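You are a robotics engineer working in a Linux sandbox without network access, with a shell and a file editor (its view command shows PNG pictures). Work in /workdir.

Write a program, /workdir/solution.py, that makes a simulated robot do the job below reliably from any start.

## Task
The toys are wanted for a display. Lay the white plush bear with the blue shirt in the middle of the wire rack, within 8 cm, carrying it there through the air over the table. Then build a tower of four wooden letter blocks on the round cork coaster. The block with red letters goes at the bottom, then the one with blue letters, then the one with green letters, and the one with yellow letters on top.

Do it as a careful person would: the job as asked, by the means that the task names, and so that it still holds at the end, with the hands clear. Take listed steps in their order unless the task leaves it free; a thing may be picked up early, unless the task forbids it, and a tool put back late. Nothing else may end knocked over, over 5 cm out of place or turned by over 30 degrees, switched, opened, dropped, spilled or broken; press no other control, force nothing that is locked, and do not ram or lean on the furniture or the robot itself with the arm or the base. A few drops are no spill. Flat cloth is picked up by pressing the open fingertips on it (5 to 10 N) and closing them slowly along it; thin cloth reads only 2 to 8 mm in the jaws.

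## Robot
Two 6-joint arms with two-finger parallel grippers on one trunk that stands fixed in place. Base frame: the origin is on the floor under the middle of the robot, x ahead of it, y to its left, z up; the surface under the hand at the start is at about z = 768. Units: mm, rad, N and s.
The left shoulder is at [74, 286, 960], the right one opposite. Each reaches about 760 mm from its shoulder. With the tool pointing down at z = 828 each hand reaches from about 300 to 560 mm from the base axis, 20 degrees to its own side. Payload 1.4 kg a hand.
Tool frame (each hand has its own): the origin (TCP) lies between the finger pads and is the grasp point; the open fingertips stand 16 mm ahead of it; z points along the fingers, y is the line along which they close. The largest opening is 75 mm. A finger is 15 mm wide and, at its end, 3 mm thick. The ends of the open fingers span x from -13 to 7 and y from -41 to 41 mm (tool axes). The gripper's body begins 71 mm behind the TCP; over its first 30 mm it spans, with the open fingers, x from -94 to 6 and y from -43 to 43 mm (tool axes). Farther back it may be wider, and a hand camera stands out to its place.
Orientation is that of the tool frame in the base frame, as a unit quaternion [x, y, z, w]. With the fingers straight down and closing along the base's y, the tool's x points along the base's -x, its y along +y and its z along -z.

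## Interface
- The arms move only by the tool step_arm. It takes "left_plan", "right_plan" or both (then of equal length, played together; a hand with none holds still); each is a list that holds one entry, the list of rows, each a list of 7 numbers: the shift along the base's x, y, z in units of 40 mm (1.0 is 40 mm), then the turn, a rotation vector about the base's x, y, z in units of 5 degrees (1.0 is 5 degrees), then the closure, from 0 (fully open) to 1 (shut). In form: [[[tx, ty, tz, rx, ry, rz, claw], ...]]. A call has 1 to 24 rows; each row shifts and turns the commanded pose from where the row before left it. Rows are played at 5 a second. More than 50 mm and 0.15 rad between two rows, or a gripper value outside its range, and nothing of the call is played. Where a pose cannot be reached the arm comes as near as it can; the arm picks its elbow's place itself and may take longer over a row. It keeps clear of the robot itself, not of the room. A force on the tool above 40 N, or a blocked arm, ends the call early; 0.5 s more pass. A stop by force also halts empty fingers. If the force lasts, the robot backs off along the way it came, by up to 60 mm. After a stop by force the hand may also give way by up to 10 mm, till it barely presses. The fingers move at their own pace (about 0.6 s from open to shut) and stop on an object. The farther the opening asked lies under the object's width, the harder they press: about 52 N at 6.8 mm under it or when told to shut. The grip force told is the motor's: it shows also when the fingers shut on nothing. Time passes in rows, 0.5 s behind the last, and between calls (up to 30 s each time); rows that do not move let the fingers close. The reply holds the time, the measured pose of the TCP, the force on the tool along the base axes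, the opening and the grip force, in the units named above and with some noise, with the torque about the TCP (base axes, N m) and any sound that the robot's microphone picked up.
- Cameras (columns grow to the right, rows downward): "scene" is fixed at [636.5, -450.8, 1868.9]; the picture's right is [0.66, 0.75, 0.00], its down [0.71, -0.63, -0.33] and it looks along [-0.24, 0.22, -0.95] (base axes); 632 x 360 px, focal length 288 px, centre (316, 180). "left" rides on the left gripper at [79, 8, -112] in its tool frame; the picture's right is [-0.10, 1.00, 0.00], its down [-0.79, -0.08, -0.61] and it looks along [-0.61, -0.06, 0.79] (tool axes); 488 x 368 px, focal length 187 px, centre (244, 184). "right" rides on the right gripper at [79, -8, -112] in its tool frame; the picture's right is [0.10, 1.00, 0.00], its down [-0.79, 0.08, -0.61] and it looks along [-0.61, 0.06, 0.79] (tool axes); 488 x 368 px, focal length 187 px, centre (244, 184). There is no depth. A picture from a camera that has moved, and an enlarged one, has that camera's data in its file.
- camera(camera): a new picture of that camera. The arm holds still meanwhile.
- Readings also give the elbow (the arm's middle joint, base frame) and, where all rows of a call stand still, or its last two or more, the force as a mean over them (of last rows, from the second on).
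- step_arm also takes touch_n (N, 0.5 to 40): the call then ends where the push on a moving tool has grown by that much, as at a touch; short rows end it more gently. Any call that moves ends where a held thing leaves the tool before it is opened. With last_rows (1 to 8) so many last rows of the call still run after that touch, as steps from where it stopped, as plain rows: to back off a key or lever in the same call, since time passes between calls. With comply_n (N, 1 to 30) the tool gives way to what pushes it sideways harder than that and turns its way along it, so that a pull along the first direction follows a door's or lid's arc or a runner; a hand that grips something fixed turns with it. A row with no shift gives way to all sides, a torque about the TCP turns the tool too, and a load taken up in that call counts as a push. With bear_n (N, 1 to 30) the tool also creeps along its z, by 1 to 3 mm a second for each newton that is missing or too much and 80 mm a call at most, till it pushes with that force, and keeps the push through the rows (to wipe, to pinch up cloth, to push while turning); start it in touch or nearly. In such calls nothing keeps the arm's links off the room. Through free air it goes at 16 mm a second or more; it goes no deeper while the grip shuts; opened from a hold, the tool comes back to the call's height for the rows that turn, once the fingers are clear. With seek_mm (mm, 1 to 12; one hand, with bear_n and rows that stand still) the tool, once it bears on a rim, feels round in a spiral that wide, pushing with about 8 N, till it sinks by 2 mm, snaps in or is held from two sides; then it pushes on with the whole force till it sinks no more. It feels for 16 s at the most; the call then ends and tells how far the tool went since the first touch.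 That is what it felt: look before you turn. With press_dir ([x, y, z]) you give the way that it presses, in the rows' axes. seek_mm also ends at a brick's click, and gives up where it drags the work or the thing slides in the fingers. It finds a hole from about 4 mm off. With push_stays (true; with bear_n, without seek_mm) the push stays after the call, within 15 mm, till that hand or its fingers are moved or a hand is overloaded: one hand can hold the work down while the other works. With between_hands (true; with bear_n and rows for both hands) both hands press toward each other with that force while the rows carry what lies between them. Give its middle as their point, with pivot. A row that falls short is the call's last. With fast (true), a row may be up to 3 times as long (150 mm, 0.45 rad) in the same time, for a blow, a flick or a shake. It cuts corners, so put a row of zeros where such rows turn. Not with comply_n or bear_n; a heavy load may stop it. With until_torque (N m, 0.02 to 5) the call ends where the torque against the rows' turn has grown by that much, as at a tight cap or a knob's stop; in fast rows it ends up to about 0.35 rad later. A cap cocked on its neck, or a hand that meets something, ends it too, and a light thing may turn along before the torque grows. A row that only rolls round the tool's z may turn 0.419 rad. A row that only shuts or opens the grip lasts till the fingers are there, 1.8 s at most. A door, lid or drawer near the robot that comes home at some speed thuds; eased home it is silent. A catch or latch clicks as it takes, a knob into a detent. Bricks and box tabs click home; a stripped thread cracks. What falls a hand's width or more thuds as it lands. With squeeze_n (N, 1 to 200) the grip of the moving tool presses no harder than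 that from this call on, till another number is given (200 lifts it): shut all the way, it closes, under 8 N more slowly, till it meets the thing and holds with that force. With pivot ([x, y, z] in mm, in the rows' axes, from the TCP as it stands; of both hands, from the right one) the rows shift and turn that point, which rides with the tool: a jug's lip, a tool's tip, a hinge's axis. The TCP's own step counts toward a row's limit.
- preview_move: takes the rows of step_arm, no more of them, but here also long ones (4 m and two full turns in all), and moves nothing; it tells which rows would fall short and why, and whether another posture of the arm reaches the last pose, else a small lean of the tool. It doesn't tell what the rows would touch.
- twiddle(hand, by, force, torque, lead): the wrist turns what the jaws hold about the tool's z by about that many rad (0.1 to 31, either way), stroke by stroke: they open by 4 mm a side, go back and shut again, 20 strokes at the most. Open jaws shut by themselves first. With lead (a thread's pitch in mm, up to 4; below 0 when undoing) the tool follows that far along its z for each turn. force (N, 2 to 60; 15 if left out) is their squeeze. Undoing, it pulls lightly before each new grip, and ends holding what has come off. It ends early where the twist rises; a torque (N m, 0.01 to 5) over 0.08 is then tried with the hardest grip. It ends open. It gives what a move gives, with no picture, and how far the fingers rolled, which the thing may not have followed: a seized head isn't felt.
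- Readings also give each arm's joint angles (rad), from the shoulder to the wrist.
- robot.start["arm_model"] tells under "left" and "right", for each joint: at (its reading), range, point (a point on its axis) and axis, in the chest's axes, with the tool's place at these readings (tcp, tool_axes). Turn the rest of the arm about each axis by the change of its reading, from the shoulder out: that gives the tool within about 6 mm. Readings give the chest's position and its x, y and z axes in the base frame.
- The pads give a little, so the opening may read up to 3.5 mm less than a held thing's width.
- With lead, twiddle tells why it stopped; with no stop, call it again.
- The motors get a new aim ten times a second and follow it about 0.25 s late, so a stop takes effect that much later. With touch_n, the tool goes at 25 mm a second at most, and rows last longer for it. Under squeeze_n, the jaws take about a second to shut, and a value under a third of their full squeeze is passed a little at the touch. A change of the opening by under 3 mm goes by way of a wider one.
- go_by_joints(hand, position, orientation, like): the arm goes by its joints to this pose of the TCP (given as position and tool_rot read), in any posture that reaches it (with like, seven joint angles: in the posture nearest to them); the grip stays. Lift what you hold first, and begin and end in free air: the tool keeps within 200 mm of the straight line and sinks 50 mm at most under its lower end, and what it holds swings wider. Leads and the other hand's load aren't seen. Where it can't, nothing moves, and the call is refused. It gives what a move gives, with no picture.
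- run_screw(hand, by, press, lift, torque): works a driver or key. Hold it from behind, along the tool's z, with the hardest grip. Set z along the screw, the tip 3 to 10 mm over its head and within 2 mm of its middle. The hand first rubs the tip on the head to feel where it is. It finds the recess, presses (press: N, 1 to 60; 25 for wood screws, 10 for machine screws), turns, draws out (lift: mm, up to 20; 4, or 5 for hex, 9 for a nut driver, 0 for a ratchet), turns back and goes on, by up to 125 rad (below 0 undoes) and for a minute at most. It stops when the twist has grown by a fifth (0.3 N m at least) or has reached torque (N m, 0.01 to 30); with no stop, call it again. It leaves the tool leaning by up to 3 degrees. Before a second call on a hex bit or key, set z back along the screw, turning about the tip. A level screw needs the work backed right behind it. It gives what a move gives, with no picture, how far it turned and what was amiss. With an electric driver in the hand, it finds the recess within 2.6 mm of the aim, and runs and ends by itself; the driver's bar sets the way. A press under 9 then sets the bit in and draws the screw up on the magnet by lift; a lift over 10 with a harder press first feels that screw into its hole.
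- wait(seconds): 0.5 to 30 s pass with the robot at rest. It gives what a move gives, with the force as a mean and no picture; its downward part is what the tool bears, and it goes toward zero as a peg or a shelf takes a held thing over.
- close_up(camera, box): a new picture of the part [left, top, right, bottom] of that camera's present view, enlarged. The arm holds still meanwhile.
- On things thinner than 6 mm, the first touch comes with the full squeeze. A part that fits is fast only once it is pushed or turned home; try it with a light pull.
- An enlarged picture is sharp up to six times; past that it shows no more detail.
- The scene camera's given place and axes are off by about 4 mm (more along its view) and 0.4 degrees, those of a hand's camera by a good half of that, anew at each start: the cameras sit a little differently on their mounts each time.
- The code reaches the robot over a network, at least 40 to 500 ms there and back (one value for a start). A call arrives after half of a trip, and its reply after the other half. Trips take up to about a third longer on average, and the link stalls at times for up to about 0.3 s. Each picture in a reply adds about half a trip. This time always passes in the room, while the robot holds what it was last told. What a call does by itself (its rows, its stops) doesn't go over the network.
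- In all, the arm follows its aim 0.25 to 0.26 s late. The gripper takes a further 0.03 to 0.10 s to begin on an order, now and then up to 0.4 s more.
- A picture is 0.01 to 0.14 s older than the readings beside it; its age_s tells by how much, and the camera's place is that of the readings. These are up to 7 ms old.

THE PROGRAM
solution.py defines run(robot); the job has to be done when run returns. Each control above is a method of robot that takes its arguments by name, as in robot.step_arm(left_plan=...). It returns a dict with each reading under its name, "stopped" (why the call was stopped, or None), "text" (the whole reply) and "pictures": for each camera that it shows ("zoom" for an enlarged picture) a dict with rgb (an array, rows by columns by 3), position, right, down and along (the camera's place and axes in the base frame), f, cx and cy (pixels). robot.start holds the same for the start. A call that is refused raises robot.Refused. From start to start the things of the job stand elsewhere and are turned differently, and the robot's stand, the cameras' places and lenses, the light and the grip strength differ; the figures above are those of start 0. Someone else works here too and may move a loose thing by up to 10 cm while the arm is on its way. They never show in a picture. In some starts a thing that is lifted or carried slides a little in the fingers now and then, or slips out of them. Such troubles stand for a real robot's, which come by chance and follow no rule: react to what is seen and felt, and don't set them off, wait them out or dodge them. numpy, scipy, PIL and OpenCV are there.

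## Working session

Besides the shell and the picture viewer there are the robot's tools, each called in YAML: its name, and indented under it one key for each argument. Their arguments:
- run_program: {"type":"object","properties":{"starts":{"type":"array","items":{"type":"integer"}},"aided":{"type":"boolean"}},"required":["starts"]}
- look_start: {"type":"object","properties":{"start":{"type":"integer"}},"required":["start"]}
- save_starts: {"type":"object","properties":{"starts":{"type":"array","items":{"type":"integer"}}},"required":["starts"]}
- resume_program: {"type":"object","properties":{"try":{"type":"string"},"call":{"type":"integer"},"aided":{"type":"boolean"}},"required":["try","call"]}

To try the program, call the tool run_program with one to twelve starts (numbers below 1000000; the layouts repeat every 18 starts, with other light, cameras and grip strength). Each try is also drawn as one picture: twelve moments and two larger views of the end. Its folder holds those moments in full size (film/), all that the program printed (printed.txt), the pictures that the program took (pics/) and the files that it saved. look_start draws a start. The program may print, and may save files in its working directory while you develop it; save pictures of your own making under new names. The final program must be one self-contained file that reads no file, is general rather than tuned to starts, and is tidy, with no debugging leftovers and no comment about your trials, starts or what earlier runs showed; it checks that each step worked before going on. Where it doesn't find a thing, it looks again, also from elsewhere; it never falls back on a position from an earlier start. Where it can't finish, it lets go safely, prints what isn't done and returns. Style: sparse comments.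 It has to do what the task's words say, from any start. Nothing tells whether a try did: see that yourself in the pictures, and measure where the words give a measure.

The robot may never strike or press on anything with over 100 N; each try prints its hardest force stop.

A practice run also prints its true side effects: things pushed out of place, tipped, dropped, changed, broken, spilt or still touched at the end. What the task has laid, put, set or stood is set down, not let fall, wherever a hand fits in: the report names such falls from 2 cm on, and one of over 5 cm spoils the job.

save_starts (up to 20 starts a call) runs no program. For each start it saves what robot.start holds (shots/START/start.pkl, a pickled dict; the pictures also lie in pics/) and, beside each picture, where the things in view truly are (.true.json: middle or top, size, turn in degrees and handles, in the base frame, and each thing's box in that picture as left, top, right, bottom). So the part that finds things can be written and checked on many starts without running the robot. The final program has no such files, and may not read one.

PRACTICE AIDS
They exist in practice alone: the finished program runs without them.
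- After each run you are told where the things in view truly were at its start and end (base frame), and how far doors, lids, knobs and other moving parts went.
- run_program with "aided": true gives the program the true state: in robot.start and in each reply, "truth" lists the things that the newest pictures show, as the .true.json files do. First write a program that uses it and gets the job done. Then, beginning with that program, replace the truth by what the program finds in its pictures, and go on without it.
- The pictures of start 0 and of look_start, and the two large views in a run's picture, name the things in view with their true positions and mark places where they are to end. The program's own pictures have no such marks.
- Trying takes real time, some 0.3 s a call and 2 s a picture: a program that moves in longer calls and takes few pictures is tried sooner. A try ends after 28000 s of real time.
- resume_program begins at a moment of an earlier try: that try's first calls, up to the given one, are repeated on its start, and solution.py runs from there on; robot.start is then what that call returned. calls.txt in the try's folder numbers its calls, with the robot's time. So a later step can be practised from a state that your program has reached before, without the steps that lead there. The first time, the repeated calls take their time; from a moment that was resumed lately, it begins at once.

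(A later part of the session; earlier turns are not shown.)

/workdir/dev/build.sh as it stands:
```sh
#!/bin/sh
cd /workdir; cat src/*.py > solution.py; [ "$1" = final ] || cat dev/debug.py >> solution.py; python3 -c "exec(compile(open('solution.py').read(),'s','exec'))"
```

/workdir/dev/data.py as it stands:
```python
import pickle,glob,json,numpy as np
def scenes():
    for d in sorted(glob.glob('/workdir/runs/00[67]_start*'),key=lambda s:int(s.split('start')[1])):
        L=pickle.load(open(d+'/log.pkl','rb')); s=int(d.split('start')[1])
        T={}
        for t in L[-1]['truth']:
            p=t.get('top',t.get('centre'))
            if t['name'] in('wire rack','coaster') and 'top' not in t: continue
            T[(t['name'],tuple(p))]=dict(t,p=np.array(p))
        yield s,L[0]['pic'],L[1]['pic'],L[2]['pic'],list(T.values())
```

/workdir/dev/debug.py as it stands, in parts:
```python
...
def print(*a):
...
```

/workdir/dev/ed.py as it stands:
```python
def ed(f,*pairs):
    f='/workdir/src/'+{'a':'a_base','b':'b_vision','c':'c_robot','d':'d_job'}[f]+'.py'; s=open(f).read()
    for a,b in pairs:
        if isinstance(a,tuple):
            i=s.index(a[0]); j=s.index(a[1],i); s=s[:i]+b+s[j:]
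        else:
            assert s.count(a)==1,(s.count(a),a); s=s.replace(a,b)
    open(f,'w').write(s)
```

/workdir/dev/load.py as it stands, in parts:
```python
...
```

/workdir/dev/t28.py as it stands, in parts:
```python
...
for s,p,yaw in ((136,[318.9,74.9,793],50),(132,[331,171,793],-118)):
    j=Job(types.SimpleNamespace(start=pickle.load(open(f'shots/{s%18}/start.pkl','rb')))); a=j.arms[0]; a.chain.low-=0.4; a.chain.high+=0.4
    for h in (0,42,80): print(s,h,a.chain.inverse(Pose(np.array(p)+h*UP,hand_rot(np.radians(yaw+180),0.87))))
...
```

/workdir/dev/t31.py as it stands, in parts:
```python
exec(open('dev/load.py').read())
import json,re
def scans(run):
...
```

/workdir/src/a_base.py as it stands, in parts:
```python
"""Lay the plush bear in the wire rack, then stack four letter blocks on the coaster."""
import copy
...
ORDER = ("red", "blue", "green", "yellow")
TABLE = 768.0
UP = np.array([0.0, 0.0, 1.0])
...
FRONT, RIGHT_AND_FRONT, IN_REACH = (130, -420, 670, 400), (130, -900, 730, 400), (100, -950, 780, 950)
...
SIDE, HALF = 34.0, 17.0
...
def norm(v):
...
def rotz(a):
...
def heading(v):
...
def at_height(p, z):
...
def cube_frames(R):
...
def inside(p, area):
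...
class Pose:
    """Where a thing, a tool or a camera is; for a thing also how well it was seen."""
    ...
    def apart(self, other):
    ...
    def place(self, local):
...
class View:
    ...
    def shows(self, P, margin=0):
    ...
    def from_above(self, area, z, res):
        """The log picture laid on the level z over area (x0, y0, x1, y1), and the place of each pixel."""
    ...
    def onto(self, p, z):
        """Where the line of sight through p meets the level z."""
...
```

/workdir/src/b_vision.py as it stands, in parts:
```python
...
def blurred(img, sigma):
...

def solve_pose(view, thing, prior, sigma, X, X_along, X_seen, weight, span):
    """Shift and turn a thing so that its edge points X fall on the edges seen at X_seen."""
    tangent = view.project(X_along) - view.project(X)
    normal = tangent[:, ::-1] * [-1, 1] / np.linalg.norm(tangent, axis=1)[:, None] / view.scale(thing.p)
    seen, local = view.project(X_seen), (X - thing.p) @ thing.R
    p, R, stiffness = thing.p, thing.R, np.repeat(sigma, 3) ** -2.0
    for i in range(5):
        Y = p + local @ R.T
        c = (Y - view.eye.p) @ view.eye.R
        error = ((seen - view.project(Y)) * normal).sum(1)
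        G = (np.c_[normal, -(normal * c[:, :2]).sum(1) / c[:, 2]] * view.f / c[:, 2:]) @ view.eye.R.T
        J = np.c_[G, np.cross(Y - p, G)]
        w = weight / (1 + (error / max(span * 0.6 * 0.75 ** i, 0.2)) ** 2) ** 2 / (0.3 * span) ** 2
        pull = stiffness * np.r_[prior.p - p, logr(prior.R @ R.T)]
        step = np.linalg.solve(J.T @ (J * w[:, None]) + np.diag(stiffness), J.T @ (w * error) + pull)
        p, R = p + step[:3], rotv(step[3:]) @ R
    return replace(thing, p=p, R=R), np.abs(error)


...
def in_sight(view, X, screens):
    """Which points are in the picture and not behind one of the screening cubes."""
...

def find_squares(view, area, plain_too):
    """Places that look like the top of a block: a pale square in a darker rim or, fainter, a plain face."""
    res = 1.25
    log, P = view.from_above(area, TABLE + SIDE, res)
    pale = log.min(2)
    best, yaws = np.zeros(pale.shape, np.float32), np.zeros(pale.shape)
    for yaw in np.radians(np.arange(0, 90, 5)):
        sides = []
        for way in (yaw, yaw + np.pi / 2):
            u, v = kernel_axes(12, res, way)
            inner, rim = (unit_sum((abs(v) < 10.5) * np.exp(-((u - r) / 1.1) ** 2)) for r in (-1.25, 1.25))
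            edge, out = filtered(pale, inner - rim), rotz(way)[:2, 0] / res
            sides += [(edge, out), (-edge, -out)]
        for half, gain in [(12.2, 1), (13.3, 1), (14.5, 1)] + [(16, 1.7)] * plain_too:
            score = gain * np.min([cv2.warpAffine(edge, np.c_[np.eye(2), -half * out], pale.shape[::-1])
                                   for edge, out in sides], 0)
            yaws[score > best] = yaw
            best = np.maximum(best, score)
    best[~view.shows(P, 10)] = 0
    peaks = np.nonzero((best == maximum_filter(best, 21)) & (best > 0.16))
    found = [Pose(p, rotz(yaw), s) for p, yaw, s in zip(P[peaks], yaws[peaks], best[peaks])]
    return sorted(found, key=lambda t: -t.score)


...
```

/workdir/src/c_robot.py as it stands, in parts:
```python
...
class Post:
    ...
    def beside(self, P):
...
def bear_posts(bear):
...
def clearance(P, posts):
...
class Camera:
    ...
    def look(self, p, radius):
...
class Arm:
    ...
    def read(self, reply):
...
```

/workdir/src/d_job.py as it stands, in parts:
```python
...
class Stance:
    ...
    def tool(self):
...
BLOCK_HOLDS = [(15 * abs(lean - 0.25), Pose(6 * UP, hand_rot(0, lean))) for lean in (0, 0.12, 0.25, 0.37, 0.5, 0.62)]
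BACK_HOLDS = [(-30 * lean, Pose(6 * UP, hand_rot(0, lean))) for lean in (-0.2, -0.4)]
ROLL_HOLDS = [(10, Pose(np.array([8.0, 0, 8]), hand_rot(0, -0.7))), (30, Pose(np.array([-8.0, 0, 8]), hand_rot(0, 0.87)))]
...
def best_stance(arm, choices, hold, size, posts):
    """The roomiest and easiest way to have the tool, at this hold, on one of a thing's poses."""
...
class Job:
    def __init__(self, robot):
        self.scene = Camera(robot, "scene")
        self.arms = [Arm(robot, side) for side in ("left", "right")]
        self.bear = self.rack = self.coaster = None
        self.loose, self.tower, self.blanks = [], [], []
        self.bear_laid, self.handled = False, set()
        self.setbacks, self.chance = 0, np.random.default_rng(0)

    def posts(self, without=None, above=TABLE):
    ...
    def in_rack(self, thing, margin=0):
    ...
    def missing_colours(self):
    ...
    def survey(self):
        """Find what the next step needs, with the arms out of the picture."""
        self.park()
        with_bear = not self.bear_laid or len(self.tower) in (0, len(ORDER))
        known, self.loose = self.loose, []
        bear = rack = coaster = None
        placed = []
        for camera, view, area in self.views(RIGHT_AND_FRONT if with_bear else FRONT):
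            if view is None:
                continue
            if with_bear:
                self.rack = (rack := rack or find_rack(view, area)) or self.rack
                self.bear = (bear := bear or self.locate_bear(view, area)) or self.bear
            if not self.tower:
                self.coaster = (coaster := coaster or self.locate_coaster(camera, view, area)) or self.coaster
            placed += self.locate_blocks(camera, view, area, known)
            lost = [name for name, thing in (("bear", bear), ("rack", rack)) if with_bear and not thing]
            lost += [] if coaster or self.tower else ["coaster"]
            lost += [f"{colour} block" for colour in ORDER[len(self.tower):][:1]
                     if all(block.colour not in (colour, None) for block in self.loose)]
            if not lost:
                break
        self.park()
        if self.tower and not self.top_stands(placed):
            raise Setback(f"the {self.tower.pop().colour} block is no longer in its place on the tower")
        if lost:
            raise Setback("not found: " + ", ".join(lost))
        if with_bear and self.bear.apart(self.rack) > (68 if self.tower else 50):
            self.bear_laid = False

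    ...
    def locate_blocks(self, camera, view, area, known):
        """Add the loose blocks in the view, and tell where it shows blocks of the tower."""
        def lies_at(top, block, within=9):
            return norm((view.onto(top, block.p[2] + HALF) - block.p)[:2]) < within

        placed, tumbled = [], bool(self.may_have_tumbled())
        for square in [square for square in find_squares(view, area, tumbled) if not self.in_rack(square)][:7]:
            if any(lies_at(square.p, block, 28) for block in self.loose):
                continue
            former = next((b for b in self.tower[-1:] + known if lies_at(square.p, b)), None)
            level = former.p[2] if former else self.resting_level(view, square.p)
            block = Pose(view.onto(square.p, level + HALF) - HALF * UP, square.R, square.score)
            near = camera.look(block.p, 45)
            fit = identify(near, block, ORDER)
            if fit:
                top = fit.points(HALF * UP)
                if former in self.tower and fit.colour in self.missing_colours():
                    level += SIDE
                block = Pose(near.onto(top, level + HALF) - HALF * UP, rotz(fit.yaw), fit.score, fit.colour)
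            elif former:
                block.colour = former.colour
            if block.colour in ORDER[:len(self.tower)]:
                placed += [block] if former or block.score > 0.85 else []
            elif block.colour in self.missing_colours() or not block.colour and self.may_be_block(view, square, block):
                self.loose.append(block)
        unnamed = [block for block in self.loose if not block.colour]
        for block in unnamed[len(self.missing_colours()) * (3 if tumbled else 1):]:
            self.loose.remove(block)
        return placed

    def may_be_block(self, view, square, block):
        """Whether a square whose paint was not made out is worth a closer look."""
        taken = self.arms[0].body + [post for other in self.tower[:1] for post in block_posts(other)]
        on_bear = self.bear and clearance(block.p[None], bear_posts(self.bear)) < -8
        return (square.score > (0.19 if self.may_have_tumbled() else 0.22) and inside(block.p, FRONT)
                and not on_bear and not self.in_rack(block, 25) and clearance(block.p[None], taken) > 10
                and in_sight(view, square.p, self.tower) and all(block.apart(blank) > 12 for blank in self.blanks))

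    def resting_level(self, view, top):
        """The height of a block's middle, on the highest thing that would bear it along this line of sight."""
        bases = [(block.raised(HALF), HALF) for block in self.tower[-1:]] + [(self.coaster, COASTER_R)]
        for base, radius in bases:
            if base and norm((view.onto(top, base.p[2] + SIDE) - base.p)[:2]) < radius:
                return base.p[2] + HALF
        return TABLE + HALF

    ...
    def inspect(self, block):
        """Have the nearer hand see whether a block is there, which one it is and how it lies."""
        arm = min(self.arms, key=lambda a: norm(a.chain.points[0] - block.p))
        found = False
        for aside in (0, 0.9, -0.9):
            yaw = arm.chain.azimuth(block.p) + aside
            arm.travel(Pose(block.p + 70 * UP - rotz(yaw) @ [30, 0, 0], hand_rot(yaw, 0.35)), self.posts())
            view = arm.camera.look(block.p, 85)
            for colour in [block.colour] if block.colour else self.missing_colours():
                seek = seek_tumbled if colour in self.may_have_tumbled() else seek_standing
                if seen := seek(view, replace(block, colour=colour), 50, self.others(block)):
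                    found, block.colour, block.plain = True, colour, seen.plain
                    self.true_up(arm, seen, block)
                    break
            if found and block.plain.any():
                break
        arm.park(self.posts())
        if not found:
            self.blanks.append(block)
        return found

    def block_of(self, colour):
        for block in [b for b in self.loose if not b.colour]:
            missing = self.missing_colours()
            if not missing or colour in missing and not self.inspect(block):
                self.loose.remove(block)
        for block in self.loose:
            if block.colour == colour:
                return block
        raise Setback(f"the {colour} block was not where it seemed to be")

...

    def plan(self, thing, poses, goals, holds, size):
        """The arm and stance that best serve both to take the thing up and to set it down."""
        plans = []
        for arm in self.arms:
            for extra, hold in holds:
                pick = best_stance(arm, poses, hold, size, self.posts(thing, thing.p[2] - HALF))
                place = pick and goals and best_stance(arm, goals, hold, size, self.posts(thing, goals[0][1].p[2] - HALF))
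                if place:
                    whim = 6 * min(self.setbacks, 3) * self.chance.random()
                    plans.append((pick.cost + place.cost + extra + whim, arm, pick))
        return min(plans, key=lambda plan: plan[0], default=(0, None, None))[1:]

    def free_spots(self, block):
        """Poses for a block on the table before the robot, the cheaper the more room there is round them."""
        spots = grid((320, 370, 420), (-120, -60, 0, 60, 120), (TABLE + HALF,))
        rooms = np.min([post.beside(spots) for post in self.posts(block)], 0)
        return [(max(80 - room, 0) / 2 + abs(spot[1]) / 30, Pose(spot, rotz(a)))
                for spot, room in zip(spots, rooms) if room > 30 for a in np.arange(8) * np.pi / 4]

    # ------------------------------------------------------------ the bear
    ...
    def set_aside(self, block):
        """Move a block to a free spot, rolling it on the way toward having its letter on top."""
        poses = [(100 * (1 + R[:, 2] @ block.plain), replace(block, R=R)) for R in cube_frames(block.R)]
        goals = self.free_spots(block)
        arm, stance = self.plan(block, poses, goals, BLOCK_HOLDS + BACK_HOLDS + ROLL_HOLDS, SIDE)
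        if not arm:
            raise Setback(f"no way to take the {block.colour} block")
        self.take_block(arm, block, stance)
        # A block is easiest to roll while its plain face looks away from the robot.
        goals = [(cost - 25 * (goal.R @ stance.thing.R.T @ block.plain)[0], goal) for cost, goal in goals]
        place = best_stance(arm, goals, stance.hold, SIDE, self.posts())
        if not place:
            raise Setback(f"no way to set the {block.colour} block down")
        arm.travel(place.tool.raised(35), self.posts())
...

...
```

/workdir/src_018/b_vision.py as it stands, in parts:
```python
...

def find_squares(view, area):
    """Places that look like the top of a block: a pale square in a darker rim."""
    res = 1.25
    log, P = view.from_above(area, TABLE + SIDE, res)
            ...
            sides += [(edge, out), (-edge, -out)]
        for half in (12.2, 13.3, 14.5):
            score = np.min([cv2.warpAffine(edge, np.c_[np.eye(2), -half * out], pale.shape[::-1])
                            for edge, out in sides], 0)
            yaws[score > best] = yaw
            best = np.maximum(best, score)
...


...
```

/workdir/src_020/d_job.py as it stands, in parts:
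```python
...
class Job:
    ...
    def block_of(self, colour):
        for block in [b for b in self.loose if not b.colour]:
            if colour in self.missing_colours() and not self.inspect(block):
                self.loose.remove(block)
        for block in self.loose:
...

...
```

```bash
cd /workdir && python3 - <<'E'
exec(open('/workdir/dev/ed.py').read())
ed('b',('''def find_squares(view, area, plain_too):
    """Places that look like the top of a block: a pale square in a darker rim or, fainter, a plain face."""
''','''def find_squares(view, area):
    """Places that look like the top of a block: a pale square in a darker rim."""
'''),
('''        for half, gain in [(12.2, 1), (13.3, 1), (14.5, 1)] + [(16, 1.7)] * plain_too:
            score = gain * np.min([cv2.warpAffine(edge, np.c_[np.eye(2), -half * out], pale.shape[::-1])
                                   for edge, out in sides], 0)
''','''        for half in (12.2, 13.3, 14.5):
            score = np.min([cv2.warpAffine(edge, np.c_[np.eye(2), -half * out], pale.shape[::-1])
                            for edge, out in sides], 0)
'''),
('''    peaks = np.nonzero((best == maximum_filter(best, 21)) & (best > 0.16))
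    found = [Pose(p, rotz(yaw), s) for p, yaw, s in zip(P[peaks], yaws[peaks], best[peaks])]
    return sorted(found, key=lambda t: -t.score)
''','''    return peaks(best, 0.16, P, yaws)


class Watch:
    """Finds what turns up on the bare table before a fixed camera, such as a block with its plain face up."""

    def __init__(self):
        self.bare = np.inf

    def newcomers(self, view):
        log, P = view.from_above(FRONT, TABLE + SIDE, 1.25)
        log, shown = blurred(log, 1), ~maximum_filter(~view.shows(P), 31)
        detail = 1.5 * blurred(np.abs(log - blurred(log, 8)).sum(2), 9)
        self.bare = np.minimum(self.bare, np.where(shown, detail, np.inf))
        dy, dx = np.gradient(log, axis=(0, 1))
        fourfold = ((dx ** 2 + dy ** 2) * np.exp(4j * np.arctan2(dy, dx))).sum(2)
        yaws = np.arctan2(blurred(fourfold.imag, 14), blurred(fourfold.real, 14)) / 4
        return peaks(np.where(shown, detail - self.bare, 0), 0.16, P, yaws)
'''),
('''def solve_pose(''','''def peaks(score, least, P, yaws):
    at = np.nonzero((score == maximum_filter(score, 21)) & (score > least))
    return sorted(map(Pose, P[at], map(rotz, yaws[at]), score[at]), key=lambda thing: -thing.score)


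def solve_pose('''))
E
cat > dev/t32.py <<'E'
import sys; A=sys.argv[1:]; __name__='x'
exec(open('dev/t31.py').read())
for run in A:
    w=Watch(); print(run); seen=set()
    for v in scans(run)[:12]:
        r=[(tuple(int(x) for x in s.p[:2]),round(np.degrees(s.yaw)%90),round(float(s.score),2)) for s in w.newcomers(v)]
        sq=[(tuple(int(x) for x in s.p[:2]),round(np.degrees(s.yaw)%90),round(float(s.score),2)) for s in find_squares(v,FRONT) if any(norm(s.p[:2]-np.array(q[0]))<25 for q in r)]
        print('  ',v.n,r,'sq',sq)
E
python3 dev/t32.py 021_start137 020_start135 020_start133 021_start139 021_start154 021_start142 021_start153 017_start112 2>&1 | cut -c1-220 | awk '!s[$2 $3 $4 $6 $7 $8]++'; grep -h "seek_tumbled.*plain\[-\?0\.1\? *-\?0\. *1\.\? *\]" runs/02[01]_*/trace.txt | cut -c1-170 | head -20
```

```text
021_start137
   6 [] sq []
   106 [((331, -118), 33, 0.73)] sq [((331, -116), 30, 0.48)]
   137 [((376, -6), 48, 0.88), ((331, -118), 33, 0.73)] sq [((331, -116), 30, 0.48), ((377, -6), 50, 0.35)]
   181 [((331, -118), 33, 0.73), ((316, 111), 5, 0.43)] sq [((331, -116), 30, 0.47)]
   188 [((331, -117), 33, 0.74), ((315, 111), 2, 0.45)] sq [((331, -116), 30, 0.47)]
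   237 [((331, -117), 33, 0.75), ((315, 112), 2, 0.45)] sq [((331, -116), 30, 0.47)]
   290 [((331, -118), 33, 0.74), ((315, 112), 2, 0.46)] sq [((331, -116), 30, 0.46)]
   336 [((331, -118), 33, 0.73), ((316, 111), 4, 0.44)] sq [((331, -116), 30, 0.48)]
   345 [((330, -118), 33, 0.74), ((316, 111), 3, 0.45)] sq [((331, -116), 30, 0.47)]
   99 [((321, 117), 1, 1.01)] sq [((320, 117), 0, 0.53)]
   148 [((338, -115), 87, 0.32)] sq []
   167 [((340, -113), 89, 0.34)] sq []
   258 [((338, -115), 88, 0.32)] sq []
   334 [((340, -116), 87, 0.33)] sq []
   354 [((340, -115), 89, 0.34)] sq []
   386 [((340, -116), 88, 0.33)] sq []
   100 [((317, 116), 48, 0.69)] sq [((318, 122), 45, 0.57)]
   146 [((331, 100), 42, 0.61)] sq [((322, 118), 45, 0.56), ((333, 102), 45, 0.19)]
   202 [((363, -51), 44, 0.6)] sq [((361, -50), 45, 0.67), ((372, -65), 35, 0.35)]
   232 [((423, -118), 1, 0.96), ((363, -51), 44, 0.59)] sq [((361, -50), 45, 0.68), ((422, -117), 0, 0.41), ((372, -65), 35, 0.34)]
   273 [((363, -51), 44, 0.6), ((342, 98), 42, 0.51)] sq [((361, -50), 45, 0.68), ((372, -65), 35, 0.35)]
   330 [((362, -51), 44, 0.6), ((341, 98), 43, 0.51)] sq [((360, -50), 40, 0.49), ((372, -65), 35, 0.36)]
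   363 [((363, -51), 43, 0.59), ((342, 98), 42, 0.51)] sq [((361, -50), 45, 0.68), ((372, -65), 35, 0.35)]
   108 [((276, -122), 31, 0.69)] sq [((277, -122), 25, 0.45)]
   143 [((272, -120), 29, 0.73)] sq [((276, -118), 30, 0.37)]
   170 [((318, 115), 48, 0.94), ((272, -120), 29, 0.73)] sq [((320, 116), 45, 0.57), ((276, -118), 30, 0.37)]
   211 [((272, -120), 29, 0.73), ((352, -2), 40, 0.32)] sq [((276, -118), 30, 0.37)]
   253 [((320, 0), 47, 0.89), ((272, -120), 28, 0.73)] sq [((320, 0), 45, 0.51), ((276, -118), 30, 0.37)]
   290 [((321, -2), 90, 0.91), ((272, -120), 29, 0.73)] sq [((322, -2), 0, 0.55), ((276, -118), 30, 0.37)]
   324 [((318, 0), 1, 0.91), ((272, -120), 28, 0.73)] sq [((320, 1), 0, 0.54), ((276, -118), 30, 0.37)]
   358 [((318, -2), 2, 0.91), ((272, -120), 28, 0.73)] sq [((318, -2), 0, 0.46), ((276, -118), 30, 0.37)]
   392 [((320, -1), 90, 0.92), ((272, -120), 28, 0.73)] sq [((321, 0), 0, 0.46), ((276, -118), 30, 0.37)]
   426 [((320, -2), 0, 0.91), ((272, -120), 29, 0.73)] sq [((321, -2), 0, 0.49), ((276, -118), 30, 0.37)]
   105 [((231, -83), 30, 0.69)] sq [((233, -90), 25, 0.65)]
   135 [((426, -116), 90, 0.86), ((231, -83), 29, 0.69)] sq [((233, -90), 25, 0.65), ((427, -121), 5, 0.35)]
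   176 [((427, -115), 1, 0.73), ((231, -83), 29, 0.69)] sq [((233, -90), 25, 0.65), ((430, -120), 0, 0.36)]
   219 [((226, -86), 27, 0.74)] sq [((227, -93), 20, 0.51)]
   247 [((373, -117), 88, 0.87), ((226, -86), 27, 0.74)] sq [((227, -93), 20, 0.51), ((375, -120), 0, 0.44)]
   285 [((226, -86), 27, 0.74), ((312, 135), 48, 0.4)] sq [((227, -93), 20, 0.51)]
   328 [((312, 60), 47, 0.96), ((226, -86), 27, 0.74)] sq [((312, 57), 45, 0.51), ((227, -93), 20, 0.51)]
   364 [((321, 57), 0, 0.95), ((226, -86), 27, 0.74)] sq [((321, 56), 0, 0.52), ((227, -93), 20, 0.51)]
   400 [((321, 60), 0, 0.96), ((226, -86), 27, 0.74)] sq [((321, 57), 0, 0.6), ((227, -93), 20, 0.51)]
   434 [((317, 60), 0, 0.96), ((226, -86), 27, 0.74)] sq [((227, -93), 20, 0.51), ((317, 57), 0, 0.5)]
   102 [((278, -71), 34, 0.65)] sq [((280, -72), 35, 0.61)]
   133 [((408, -120), 85, 0.74), ((278, -71), 34, 0.66)] sq [((280, -72), 35, 0.61), ((417, -120), 85, 0.4)]
   172 [((278, -71), 34, 0.65), ((310, 71), 48, 0.41)] sq [((280, -72), 35, 0.61)]
   213 [((321, 66), 46, 0.94), ((278, -71), 34, 0.65)] sq [((280, -72), 35, 0.61), ((320, 63), 45, 0.39)]
   250 [((420, -117), 0, 0.77), ((278, -71), 34, 0.65)] sq [((280, -72), 35, 0.61), ((423, -121), 0, 0.39)]
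   302 [((276, -76), 33, 0.66)] sq [((278, -77), 30, 0.44)]
   342 [((276, -83), 33, 0.55)] sq [((277, -83), 30, 0.58)]
   369 [((310, 63), 47, 0.82), ((276, -83), 33, 0.55)] sq [((277, -83), 30, 0.58), ((316, 58), 50, 0.42)]
   404 [((412, 7), 49, 0.7), ((276, -83), 33, 0.55)] sq [((277, -83), 30, 0.58), ((418, -1), 50, 0.39)]
   446 [((276, -91), 32, 0.48)] sq [((276, -91), 30, 0.4), ((271, -71), 5, 0.18)]
   105 [((310, -16), 41, 0.63)] sq [((310, -13), 35, 0.87)]
   133 [((427, -108), 88, 0.72), ((310, -16), 41, 0.63)] sq [((310, -13), 35, 0.87), ((425, -116), 0, 0.37)]
   170 [((310, -16), 41, 0.63), ((422, -108), 87, 0.58)] sq [((310, -13), 35, 0.86), ((421, -120), 0, 0.39)]
   211 [((303, -10), 40, 0.62)] sq [((303, -10), 40, 0.32)]
   256 [((297, -7), 39, 0.56)] sq [((297, -6), 40, 0.64)]
   281 [((328, 110), 43, 0.81), ((297, -7), 40, 0.57)] sq [((297, -6), 40, 0.65), ((327, 111), 45, 0.47)]
   314 [((296, -7), 40, 0.57), ((322, 100), 46, 0.4)] sq [((297, -6), 40, 0.65)]
   351 [((328, 113), 32, 0.81), ((297, -7), 40, 0.56)] sq [((297, -6), 40, 0.64), ((327, 113), 35, 0.47)]
   386 [((425, -117), 89, 0.75), ((297, -7), 39, 0.56)] sq [((297, -6), 40, 0.65), ((422, -118), 0, 0.4)]
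   428 [((288, -1), 39, 0.45)] sq [((288, -2), 40, 0.49)]
   145 [((285, 67), 50, 0.33)] sq [((292, 77), 50, 0.78)]
   192 [((308, -73), 38, 0.62)] sq [((307, -72), 35, 0.88)]
   211 [((438, -208), 59, 0.89), ((308, -73), 38, 0.62)] sq [((307, -72), 35, 0.88), ((436, -208), 60, 0.45)]
   239 [((310, -73), 38, 0.62), ((376, -175), 56, 0.41)] sq [((307, -72), 35, 0.68)]
   248 [((308, -72), 37, 0.62), ((376, -176), 55, 0.4)] sq [((307, -71), 35, 0.74)]
   320 [((310, -73), 38, 0.62), ((376, -173), 56, 0.41)] sq [((307, -72), 35, 0.67)]
   330 [((308, -72), 37, 0.63), ((376, -175), 55, 0.41)] sq [((307, -71), 35, 0.74)]
   seek_tumbled view145 <yellow [415.  -62.5 785. ] yaw0 tilt0.0 s0.42> 50 -> <yellow plain[0. 0. 1.] [413.3 -64.2 784.4] yaw0 tilt2.0 s1.00>
   seek_tumbled view146 <yellow plain[0. 0. 1.] [415.  -62.5 785. ] yaw0 tilt0.0 s0.42> 50 -> <yellow plain[-0.  0.  1.] [415.  -63.3 785.6] yaw-0 tilt0.0 s1.00>
   seek_tumbled view180 <green [313.7  68.8 785. ] yaw50 tilt0.0 s0.38> 50 -> <green plain[-0. -0.  1.] [310.6  71.5 786.8] yaw48 tilt2.9 s1.00>
   seek_tumbled view181 <green plain[-0. -0.  1.] [313.7  68.8 785. ] yaw50 tilt0.0 s0.38> 50 -> <green plain[0. 0. 1.] [313.8  69.5 785.8] yaw50 tilt0.2 s1.00>
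   seek_tumbled view106 <green [362.5   3.8 785. ] yaw35 tilt0.0 s0.29> 50 -> <green plain[-0.1  0.   1. ] [370.9   3.8 787.9] yaw41 tilt3.4 s1.00>
   seek_tumbled view107 <green plain[-0.1  0.   1. ] [362.5   3.8 785. ] yaw35 tilt0.0 s0.29> 50 -> <green plain[ 0. -0.  1.] [362.5   4.3 784.9] yaw35 tilt0.6 s1.00>
   seek_tumbled view88 <blue plain[ 0. -0.  1.] [318.8  58.8 785. ] yaw50 tilt0.0 s0.27> 50 -> <blue plain[0. 0. 1.] [319.2  58.4 785.5] yaw50 tilt0.2 s1.00>
   seek_tumbled view144 <yellow [317.5 110.  785. ] yaw45 tilt0.0 s0.40> 50 -> <yellow plain[-0. -0.  1.] [323.  109.2 785.6] yaw44 tilt2.2 s1.00>
   seek_tumbled view145 <yellow plain[-0. -0.  1.] [317.5 110.  785. ] yaw45 tilt0.0 s0.40> 50 -> <yellow plain[-0.  0.  1.] [317.5 110.  785.2] yaw45 tilt0.1 s1.00>
   seek_tumbled view142 <green plain[ 0. -0.  1.] [318.8 127.5 785. ] yaw45 tilt0.0 s0.33> 50 -> <green plain[-0. -0.  1.] [319.  127.6 785.8] yaw45 tilt0.3 s1.00>
```

```bash
cd /workdir && python3 - <<'E'
exec(open('/workdir/dev/ed.py').read())
ed('d',(('''        placed, tumbled = [], bool''','''            if any(lies_at(square.p, block, 28)'''),'''        placed = []
        squares = [square for square in find_squares(view, area) if not self.in_rack(square)][:7]
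        if camera is self.scene:
            squares += [square for square in self.watch.newcomers(view) if self.may_be_block(view, square)]
        for square in squares:
'''),
('self.may_be_block(view, square, block):\n                self.loose','self.may_be_block(view, square):\n                self.loose'),
('''        unnamed = [block for block in self.loose if not block.colour]
        for block in unnamed[len(self.missing_colours()) * (3 if tumbled else 1):]:
''','''        unnamed = sorted((block for block in self.loose if not block.colour), key=lambda block: -block.score)
        for block in unnamed[len(self.missing_colours()):]:
'''),
(('    def may_be_block(self','    def resting_level'),'''    def may_be_block(self, view, square):
        """Whether a square whose paint is not made out is worth a closer look."""
        on_bear = self.bear and clearance(square.p[None], bear_posts(self.bear)) < -8
        return (square.score > 0.22 and inside(square.p, FRONT) and not on_bear and not self.in_rack(square, 25)
                and clearance(square.p[None], self.arms[0].body) > 0
                and in_sight(view, view.onto(square.p, TABLE), self.tower)
                and all(square.apart(blank) > 12 for blank in self.blanks))

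'''),
('''            missing = self.missing_colours()
            if not missing or colour in missing and not self.inspect(block):
''','''            if colour in self.missing_colours() and not self.inspect(block):
'''),
('''        self.scene = Camera(robot, "scene")
''','''        self.scene, self.watch = Camera(robot, "scene"), Watch()
'''),
('''                    found, block.colour, block.plain = True, colour, seen.plain
''','''                    found, block.colour, block.plain = True, colour, seen.plain
                    if seen.plain[2] > 0.7:  # the fixed camera places a plain top only roughly
                        block.p = at_height(seen.p, block.p[2])
'''),
('''        # A block is easiest to roll while its plain face looks away from the robot.
        goals = [(cost - 25 * (goal.R @ stance.thing.R.T @ block.plain)[0], goal) for cost, goal in goals]
''','''        # A block is easiest to roll far out, with its plain face looking away from the robot.
        plain = block.plain @ stance.thing.R
        goals = [(cost - (goal.R @ plain)[0] * (goal.p[0] - 280) / 3, goal) for cost, goal in goals]
'''))
E
cat > dev/t27.py <<'E'
exec(open('dev/load.py').read())
import types
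rng=np.random.default_rng(int(sys.argv[1]))
for s,w,b,r,T in list(scenes())[int(sys.argv[1])::4]:
    st=pickle.load(open(f'shots/{s%18}/start.pkl','rb'))
    j=Job(types.SimpleNamespace(start=st)); tr=lambda n:[t for t in T if t['name']==n]
    t=tr('wire rack')[0]; j.rack=Pose(t['p'],rotz(np.radians(t['yaw']))); j.bear=Pose(j.rack.p+30*UP,rotz(0.9)); j.coaster=Pose(tr('coaster')[0]['p'],np.eye(3))
    B={tuple(t['p']):t for t in tr('letter block')}
    j.loose=[Pose(t['p'],rotz(np.radians(t['yaw'])),colour=c) for t,c in zip(B.values(),ORDER)]
    j.loose.pop(0); j.tower=[Pose(j.coaster.p+HALF*UP,np.eye(3),colour='red'),Pose(j.coaster.p+3*HALF*UP,np.eye(3),colour='red')]
    b0=j.loose[0]
    while True:
        b0.p=np.array([rng.uniform(260,450),rng.uniform(-200,150),785]); 
        if min(p.beside(b0.p[None])[0] for p in j.posts(b0))>30: break
    o=f'{s} {b0.p[:2]}'
    for way in (UP,*b0.R.T[:2],*-b0.R.T[:2]):
      bl=j.loose[0]=replace(b0,plain=way); o+='\n   '; j.setbacks=1
      for k in range(6):
        poses = [(100 * (1 + R[:, 2] @ bl.plain), replace(bl, R=R)) for R in cube_frames(bl.R)]; goals=j.free_spots(bl)
        arm,stn=j.plan(bl,poses,goals,BLOCK_HOLDS+BACK_HOLDS+ROLL_HOLDS,SIDE)
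        if not arm: o+=' NONE'; break
        plain = bl.plain @ stn.thing.R
        goals = [(cost - (goal.R @ plain)[0] * (goal.p[0] - 280) / 3, goal) for cost, goal in goals]
        pl=best_stance(arm,goals,stn.hold,SIDE,j.posts(bl))
        bl=j.loose[0]=replace(pl.thing,colour='blue',plain=pl.thing.R@plain); j.setbacks+=1
        o+=f' {arm.side[0]}{"R" if stn.thing.R[2,2]<0.5 else "f"}{np.degrees(np.arccos(-stn.tool.R[2,2])):.0f}>{bl.p[0]:.0f},{bl.p[1]:.0f}@{np.degrees(heading(bl.plain)):.0f}'
        if bl.plain[2]<-0.7: o+=' ok'; break
    print(o,flush=True)
E
(timeout 560 python3 dev/t27.py 0 > tmp/a.txt 2>&1 &  timeout 560 python3 dev/t27.py 2 > tmp/b.txt 2>&1; wait); cat tmp/a.txt tmp/b.txt
```

```text
0 [ 381.  -105.6]
    rR40>420,-120@-90 rf14>420,-120@-0 lR50>320,120@0 ok
    rR50>420,-120@-0 ok
    rR40>420,-120@135 ok
    rf14>420,-120@-0 rR50>420,-120@-0 ok
    rf14>420,-120@0 rR50>420,-120@-0 ok
4 [ 267.8 -194.2]
    rR40>420,-120@-90 rf29>420,0@-0 lR50>320,120@0 ok
    rR40>420,-120@135 ok
    lR50>320,120@135 ok
    rf7>420,-120@-45 rf21>420,0@-0 lR50>320,120@135 ok
    rf7>420,-120@-0 lR50>320,120@-45 ok
8 [414.5 119.5]
    rR50>370,-120@-45 rf7>420,-120@-0 rR50>420,-120@180 ok
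    rR50>420,-120@180 ok
    lf14>420,120@-0 rR50>420,-120@-0 ok
    lR40>420,-60@-0 ok
    lR50>420,120@180 ok
30 [375.3  55.3]
    lR50>370,120@45 lR50>320,60@-45 ok
    lf14>420,120@-45 lR50>320,60@135 ok
    lR50>320,60@135 ok
    lR50>320,60@135 ok
    rR50>420,-120@-0 ok
34 [363.3 127.3]
    lR50>320,60@45 rR50>420,-120@-0 ok
    lR50>320,60@0 ok
    lR50>320,60@0 ok
    rR50>420,-120@0 ok
    lf14>370,60@45 lf7>420,120@-0 lR50>320,60@135 ok
2 [ 414.7 -167.8]
    lR50>370,60@45 lf7>420,120@-0 lR50>320,120@180 ok
    rf14>420,-60@-45 lR50>320,120@180 ok
    lR50>320,120@-0 ok
    lR50>320,120@-0 ok
    rf21>420,-60@45 rR50>370,-120@-135 ok
6 [374.  55.]
    lR50>370,60@45 lf7>420,120@-0 lR50>370,60@-45 ok
    lf21>370,60@45 lf29>420,120@-0 rR50>370,-120@45 ok
    lR40>370,60@-135 ok
    lR50>370,60@-45 ok
    lf14>420,120@-0 lR50>370,60@135 ok
28 [ 295.7 -180.7]
    rR50>370,-120@-45 rR50>370,-120@45 ok
    rf7>420,-120@-0 rf21>420,-120@-0 rf7>420,-120@-0 rf14>420,-120@-0 rf7>420,-120@-0 rf7>420,-120@-0
    rR50>370,-120@45 ok
    rR40>420,-120@-45 ok
    rf7>420,-120@-0 rf14>420,-120@0 rf14>420,-120@0 rf14>420,-120@0 rf21>420,-120@-0 rf21>420,-120@-0
32 [ 366.8 -147.5]
    rR50>370,-120@-45 rR40>370,-60@135 ok
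    rR50>320,-120@45 ok
    rf14>420,-60@-45 rR50>320,-120@-135 ok
    lR50>320,-120@135 ok
    rR50>320,-120@-135 ok
```

```bash
cd /workdir && python3 - <<'E'
exec(open('/workdir/dev/ed.py').read())
ed('d',('''                    whim = 6 * min(self.setbacks, 3) * self.chance.random()
                    plans.append((pick.cost + place.cost + extra + whim, arm, pick))
''','''                    plans.append((pick.cost + place.cost + extra + self.whim(), arm, pick))
'''),
('''    def plan(self, thing''','''    def whim(self):
        """A random cost that grows with the setbacks, so that other ways get their turn."""
        return 6 * min(self.setbacks, 3) * self.chance.random()

    def plan(self, thing'''),
('''        return [(max(80 - room, 0) / 2 + abs(spot[1]) / 30, Pose(spot, rotz(a)))
                for spot, room in zip(spots, rooms) if room > 30 for a in np.arange(8) * np.pi / 4]
''','''        costs = [max(80 - room, 0) / 2 + 25 * (norm(spot - block.p) < 70) + self.whim()
                 for spot, room in zip(spots, rooms)]
        return [(cost, Pose(spot, rotz(a))) for spot, room, cost in zip(spots, rooms, costs) if room > 30
                for a in np.arange(8) * np.pi / 4]
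'''))
E
(timeout 570 python3 dev/t27.py 1 > tmp/a.txt 2>&1 &  timeout 570 python3 dev/t27.py 2 > tmp/b.txt 2>&1; wait); cat tmp/a.txt tmp/b.txt
```

```text
1 [357.2 132.7]
    lR50>320,60@45 rR50>420,-120@180 ok
    lR50>320,60@135 ok
    lf21>420,60@-0 lR50>320,120@-45 ok
    lf14>420,60@45 lf14>370,120@0 rR50>320,-120@-0 ok
    lR50>320,60@-45 ok
5 [287.4 132. ]
    rR50>370,-120@-45 rf36>420,120@-0 rR50>320,-120@45 ok
    lf29>420,120@-0 rR50>370,-120@45 ok
    rR50>370,-120@-135 ok
    lf7>420,120@-45 rf36>420,-120@-0 rR50>320,-120@45 ok
    lR50>370,120@-45 ok
27 [417.3 -56.8]
    rR50>370,-120@-45 rf21>420,-60@-0 rR50>320,-120@-135 ok
    rR50>370,-120@45 ok
    rR40>370,-120@-45 ok
    rf29>370,-120@-90 lR50>320,120@-0 ok
    lR50>320,120@180 ok
31 [ 364.4 -190.4]
    rR40>320,120@-90 lR50>420,120@-45 ok
    lR50>320,120@-45 ok
    rR50>320,120@45 ok
    rR40>420,120@135 ok
    rf14>370,60@-0 lR50>320,120@135 ok
35 [403.2 -11.6]
    rR50>370,-120@-45 rR50>320,-60@-135 ok
    rR50>320,-60@45 ok
    rR50>320,-120@-135 ok
    rf14>320,-60@-45 rf14>420,-60@-0 rR50>320,-120@45 ok
    lR50>420,60@135 ok
2 [ 414.7 -167.8]
    lR50>370,60@45 lf14>420,120@-0 rR50>370,-120@45 ok
    rf29>370,60@-45 lR50>320,120@180 ok
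    lR50>320,120@-0 ok
    lR50>320,120@-0 ok
    rf21>420,-60@45 rR50>370,-120@-135 ok
6 [374.  55.]
    lR50>370,60@45 lf21>420,120@-0 rR50>370,-120@-135 ok
    lf14>420,120@90 lf14>370,60@-0 rR50>370,-120@-135 ok
    lR40>420,120@-90 ok
    lR50>420,120@135 ok
    lf21>420,120@-0 lR50>370,60@135 ok
28 [ 295.7 -180.7]
    rR50>370,-120@-45 lR50>420,120@180 ok
    rf7>420,-120@-0 rf7>420,-120@-0 rf21>420,-120@-0 rf14>420,-120@-0 rf7>420,-120@-0 rf14>420,-120@-0
    rR50>420,-120@-0 ok
    rR40>420,-120@-45 ok
    rf7>420,-120@-0 rf7>420,-120@0 rf14>420,-120@0 rf14>420,-120@0 rf36>420,120@-45 lR50>420,120@-0 ok
32 [ 366.8 -147.5]
    rR50>370,-60@-45 rf29>420,-120@-0 rR50>320,-120@-135 ok
    rR50>370,-60@45 ok
    rf7>420,-60@-45 rR50>370,-120@-135 ok
    lR50>370,0@-45 ok
    rR50>370,-60@-135 ok
```

```bash
cd /workdir && python3 - <<'E'
exec(open('/workdir/dev/ed.py').read())
ed('d',('25 * (norm(spot - block.p) < 70)','60 * (norm(spot - block.p) < 40)'),
('''        """Poses for a block on the table before the robot, the cheaper the more room there is round them."""''',
 '''        """Other places for a block on the table before the robot, the cheaper the more room is round them."""'''))
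E
sed -i 's/\[int(sys.argv\[1\])::4\]/[int(sys.argv[1])::int(sys.argv[2])]/' dev/t27.py
(timeout 570 python3 dev/t27.py 10 20 > tmp/a.txt 2>&1 &  timeout 570 python3 dev/t27.py 3 4 > tmp/b.txt 2>&1; wait); cat tmp/a.txt tmp/b.txt
```

```text
28 [ 441.6 -127.3]
    rR50>370,-120@-45 rR50>420,-120@-0 ok
    rR50>370,-120@45 ok
    rR50>370,-120@45 ok
    rf14>370,-120@45 rR50>420,-120@180 ok
    lR50>420,120@180 ok
3 [277.9 -48.4]
    lR50>370,120@45 lR50>320,60@-45 ok
    rf14>320,60@-0 lf7>420,120@-0 lR50>320,60@-45 ok
    rf14>420,-120@0 rf14>370,60@0 lR50>420,120@180 ok
    rf21>320,0@45 lR40>420,120@45 ok
    lR50>320,60@135 ok
7 [ 351.  -144.1]
    rR50>420,-120@-90 rf7>320,60@-0 lf14>370,120@-0 lR50>320,120@-45 ok
    rR50>420,-120@-0 ok
    rR40>370,120@135 ok
    rf29>320,120@-135 lR40>320,60@-0 ok
    rf29>320,120@-45 lR50>370,120@-0 ok
29 [ 399.6 -160.2]
    rR40>320,60@-45 lR50>320,120@135 ok
    rR40>320,120@-0 ok
    rf14>320,60@-45 lR50>320,120@-45 ok
    rf14>420,-60@-0 lR50>320,120@135 ok
    rf29>420,-60@0 lR50>320,120@135 ok
33 [392.3 -97.5]
    rR50>320,-120@-45 rR40>420,-120@-45 ok
    lR50>320,120@135 ok
    rf14>420,-60@-0 rf14>420,-120@-0 rR50>370,-120@-135 ok
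    rR50>320,-120@-135 ok
    rf14>420,-60@-45 rf7>420,-120@-0 rR50>320,-120@-135 ok
```

```bash
cd /workdir && dev/build.sh && cat dev/stress2.py >> solution.py
```

```text
(no output)
```

run_program:
  starts: [155,157,172,171,151,143]

```text
start 155: the program ran to its end; ended at 641 s after 340 calls; force stops 0; side effects: none; picture: runs/022_start155/film.png
truly, at the start (base frame, mm): plush toy middle [337.0, -253.0, 797.0]; wire rack top [373.0, -536.0, 778.0], turned 174.0 degrees; letter block middle [366.0, 129.0, 785.0], turned 99.0 degrees; coaster top [324.0, -110.0, 774.0], turned 8.0 degrees; letter block middle [448.0, -188.0, 785.0], turned 95.0 degrees; letter block middle [419.0, 49.0, 785.0], turned -127.0 degrees; letter block middle [494.0, 2.0, 785.0], turned 78.0 degrees; coaster middle [324.0, -110.0, 771.0], turned 8.0 degrees; wire rack middle [373.0, -536.0, 823.0], turned 173.0 degrees
truly, at the end (base frame, mm): plush toy middle [381.0, -517.0, 804.0]; wire rack top [373.0, -536.0, 778.0], turned 174.0 degrees; letter block middle [326.0, -114.0, 791.0], turned 122.0 degrees; coaster top [325.0, -111.0, 774.0], turned 8.0 degrees; letter block middle [326.0, -114.0, 825.0], turned -58.0 degrees; letter block middle [327.0, -115.0, 859.0], turned -148.0 degrees; letter block middle [327.0, -116.0, 893.0], turned 32.0 degrees; wire rack middle [373.0, -536.0, 823.0], turned 173.0 degrees
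truly, parts that move: latch of network plug A turns from 0 (shut) to 4 (open) degrees: -0 at the start, -0 to -0 on the way, -0 at the end
Looking: TURN OVER blue [-0. -0. -1.]
Looking: TURN OVER blue [-0.7  0.7 -0. ]
Looking: TURN OVER yellow [-0. -0. -1.]
Done: the bear lies in the rack and the tower stands on the coaster.
real 839 s, cpu 160 s, 182 pictures

start 157: the program ran to its end; ended at 778 s after 421 calls; force stops 0; side effects: none; picture: runs/022_start157/film.png
truly, at the start (base frame, mm): plush toy middle [287.0, -303.0, 797.0]; wire rack top [312.0, -651.0, 778.0], turned 88.0 degrees; letter block middle [249.0, 54.0, 785.0], turned 94.0 degrees; coaster top [277.0, -125.0, 774.0], turned -78.0 degrees; letter block middle [389.0, -263.0, 785.0], turned -67.0 degrees; letter block middle [436.0, -32.0, 785.0], turned 33.0 degrees; letter block middle [371.0, -120.0, 785.0], turned -178.0 degrees; coaster middle [277.0, -125.0, 771.0], turned -78.0 degrees; wire rack middle [312.0, -651.0, 823.0], turned 87.0 degrees
truly, at the end (base frame, mm): plush toy middle [325.0, -638.0, 804.0]; wire rack top [312.0, -651.0, 778.0], turned 88.0 degrees; letter block middle [276.0, -125.0, 791.0], turned 117.0 degrees; coaster top [277.0, -125.0, 774.0], turned -78.0 degrees; letter block middle [278.0, -124.0, 825.0], turned 27.0 degrees; letter block middle [278.0, -124.0, 859.0], turned 27.0 degrees; letter block middle [279.0, -124.0, 893.0], turned -63.0 degrees; wire rack middle [312.0, -651.0, 823.0], turned 87.0 degrees
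truly, parts that move: latch of network plug A turns from 0 (shut) to 4 (open) degrees: -0 at the start, -0 to -0 on the way, -0 at the end
Looking: TURN OVER blue [-0. -0. -1.]
Looking: TURN OVER blue [ 0.7  0.7 -0.1]
Looking: TURN OVER yellow [-0. -0. -1.]
Done: the bear lies in the rack and the tower stands on the coaster.
real 1061 s, cpu 198 s, 218 pictures

start 172: the program ran to its end; ended at 830 s after 401 calls; force stops 0; side effects: none; picture: runs/022_start172/film.png
truly, at the start (base frame, mm): plush toy middle [287.0, -253.0, 797.0]; wire rack top [456.0, -557.0, 778.0], turned 113.0 degrees; letter block middle [292.0, 75.0, 785.0], turned 90.0 degrees; coaster top [249.0, -84.0, 774.0], turned -37.0 degrees; letter block middle [422.0, -188.0, 785.0], turned -25.0 degrees; letter block middle [348.0, 82.0, 785.0], turned -2.0 degrees; letter block middle [406.0, -11.0, 785.0], turned 81.0 degrees; coaster middle [249.0, -84.0, 771.0], turned -37.0 degrees; wire rack middle [456.0, -557.0, 823.0], turned 111.0 degrees
truly, at the end (base frame, mm): plush toy middle [470.0, -543.0, 804.0]; wire rack top [456.0, -557.0, 778.0], turned 113.0 degrees; letter block middle [251.0, -84.0, 791.0], turned 117.0 degrees; coaster top [250.0, -83.0, 774.0], turned -37.0 degrees; letter block middle [249.0, -82.0, 825.0], turned 117.0 degrees; letter block middle [250.0, -81.0, 859.0], turned -63.0 degrees; letter block middle [250.0, -79.0, 893.0], turned 27.0 degrees; wire rack middle [456.0, -557.0, 823.0], turned 111.0 degrees
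truly, parts that move: latch of network plug A turns from 0 (shut) to 4 (open) degrees: -0 at the start, -0 to -0 on the way, -0 at the end
Looking: TURN OVER blue [-0. -0. -1.]
Looking: TURN OVER blue [-0.  1. -0.]
Looking: TURN OVER green [-0. -0. -1.]
Done: the bear lies in the rack and the tower stands on the coaster.
real 1125 s, cpu 211 s, 203 pictures

start 171: the program ran to its end; ended at 785 s after 439 calls; force stops 0; side effects: none; picture: runs/022_start171/film.png
truly, at the start (base frame, mm): plush toy middle [337.0, -253.0, 797.0]; wire rack top [398.0, -540.0, 778.0], turned 80.0 degrees; letter block middle [373.0, 196.0, 785.0], turned -17.0 degrees; coaster top [314.0, -16.0, 774.0], turned 103.0 degrees; letter block middle [424.0, -142.0, 785.0], turned 39.0 degrees; letter block middle [434.0, 116.0, 785.0], turned 35.0 degrees; letter block middle [454.0, 38.0, 785.0], turned 81.0 degrees; coaster middle [314.0, -16.0, 771.0], turned 103.0 degrees; wire rack middle [398.0, -540.0, 823.0], turned 79.0 degrees
truly, at the end (base frame, mm): plush toy middle [386.0, -540.0, 806.0]; wire rack top [398.0, -540.0, 778.0], turned 80.0 degrees; letter block middle [315.0, -19.0, 791.0], turned -51.0 degrees; coaster top [314.0, -16.0, 774.0], turned 103.0 degrees; letter block middle [317.0, -18.0, 825.0], turned 129.0 degrees; letter block middle [317.0, -19.0, 859.0], turned 129.0 degrees; letter block middle [318.0, -21.0, 893.0], turned 39.0 degrees; wire rack middle [398.0, -540.0, 823.0], turned 79.0 degrees
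truly, parts that move: latch of network plug A turns from 0 (shut) to 4 (open) degrees: -0 at the start, -0 to -0 on the way, -0 at the end
Looking: TURN OVER blue [-0. -0. -1.]
Looking: TURN OVER green [-0. -0. -1.]
Looking: TURN OVER green [-0.7 -0.7  0. ]
Done: the bear lies in the rack and the tower stands on the coaster.
real 1125 s, cpu 219 s, 224 pictures

start 151: the program ran to its end; ended at 805 s after 464 calls; force stops 0; side effects: none; picture: runs/022_start151/film.png
truly, at the start (base frame, mm): plush toy middle [387.0, -203.0, 797.0]; wire rack top [441.0, -510.0, 778.0], turned -142.0 degrees; letter block middle [334.0, 159.0, 785.0], turned 166.0 degrees; coaster top [367.0, -47.0, 774.0], turned -71.0 degrees; letter block middle [515.0, -134.0, 785.0], turned 40.0 degrees; letter block middle [462.0, 102.0, 785.0], turned 120.0 degrees; letter block middle [489.0, 23.0, 785.0], turned 173.0 degrees; coaster middle [367.0, -47.0, 771.0], turned -71.0 degrees; wire rack middle [441.0, -510.0, 823.0], turned -143.0 degrees
truly, at the end (base frame, mm): plush toy middle [448.0, -487.0, 803.0]; wire rack top [441.0, -510.0, 778.0], turned -142.0 degrees; letter block middle [368.0, -49.0, 791.0], turned 131.0 degrees; coaster top [367.0, -47.0, 774.0], turned -71.0 degrees; letter block middle [369.0, -51.0, 825.0], turned -49.0 degrees; letter block middle [368.0, -51.0, 859.0], turned 131.0 degrees; letter block middle [370.0, -51.0, 893.0], turned 132.0 degrees; wire rack middle [441.0, -510.0, 823.0], turned -143.0 degrees
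truly, parts that move: latch of network plug A turns from 0 (shut) to 4 (open) degrees: -0 at the start, -0 to -0 on the way, -0 at the end
Looking: TURN OVER red [-0. -0. -1.]
Looking again: the red block lies at another height than it seemed.
Looking: TURN OVER blue [-0. -0. -1.]
Looking: TURN OVER blue [-0.  1. -0.]
Done: the bear lies in the rack and the tower stands on the coaster.
real 1166 s, cpu 253 s, 259 pictures

start 143: the program ran to its end; ended at 787 s after 439 calls; force stops 0; side effects: none; picture: runs/022_start143/film.png
truly, at the start (base frame, mm): plush toy middle [287.0, -203.0, 797.0]; wire rack top [434.0, -454.0, 778.0], turned 180.0 degrees; letter block middle [216.0, 198.0, 785.0], turned -104.0 degrees; coaster top [227.0, 82.0, 774.0], turned -172.0 degrees; letter block middle [394.0, -36.0, 785.0], turned 1.0 degrees; letter block middle [346.0, 145.0, 785.0], turned 69.0 degrees; letter block middle [318.0, 89.0, 785.0], turned -76.0 degrees; coaster middle [227.0, 82.0, 771.0], turned -172.0 degrees; wire rack middle [434.0, -454.0, 823.0], turned 179.0 degrees
truly, at the end (base frame, mm): plush toy middle [425.0, -466.0, 806.0]; wire rack top [434.0, -454.0, 778.0], turned 180.0 degrees; letter block middle [227.0, 84.0, 791.0], turned -115.0 degrees; coaster top [227.0, 83.0, 774.0], turned -172.0 degrees; letter block middle [227.0, 84.0, 825.0], turned 65.0 degrees; letter block middle [228.0, 82.0, 859.0], turned 64.0 degrees; letter block middle [229.0, 82.0, 893.0], turned 154.0 degrees; wire rack middle [434.0, -454.0, 823.0], turned 179.0 degrees
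truly, parts that move: latch of network plug A turns from 0 (shut) to 4 (open) degrees: -0 at the start, -0 to -0 on the way, -0 at the end
Looking: TURN OVER blue [-0. -0. -1.]
Looking again: the green block has moved.
Looking: TURN OVER yellow [-0. -0. -1.]
Looking: TURN OVER yellow [-0.7  0.7  0. ]
Done: the bear lies in the rack and the tower stands on the coaster.
real 1091 s, cpu 209 s, 235 pictures
```

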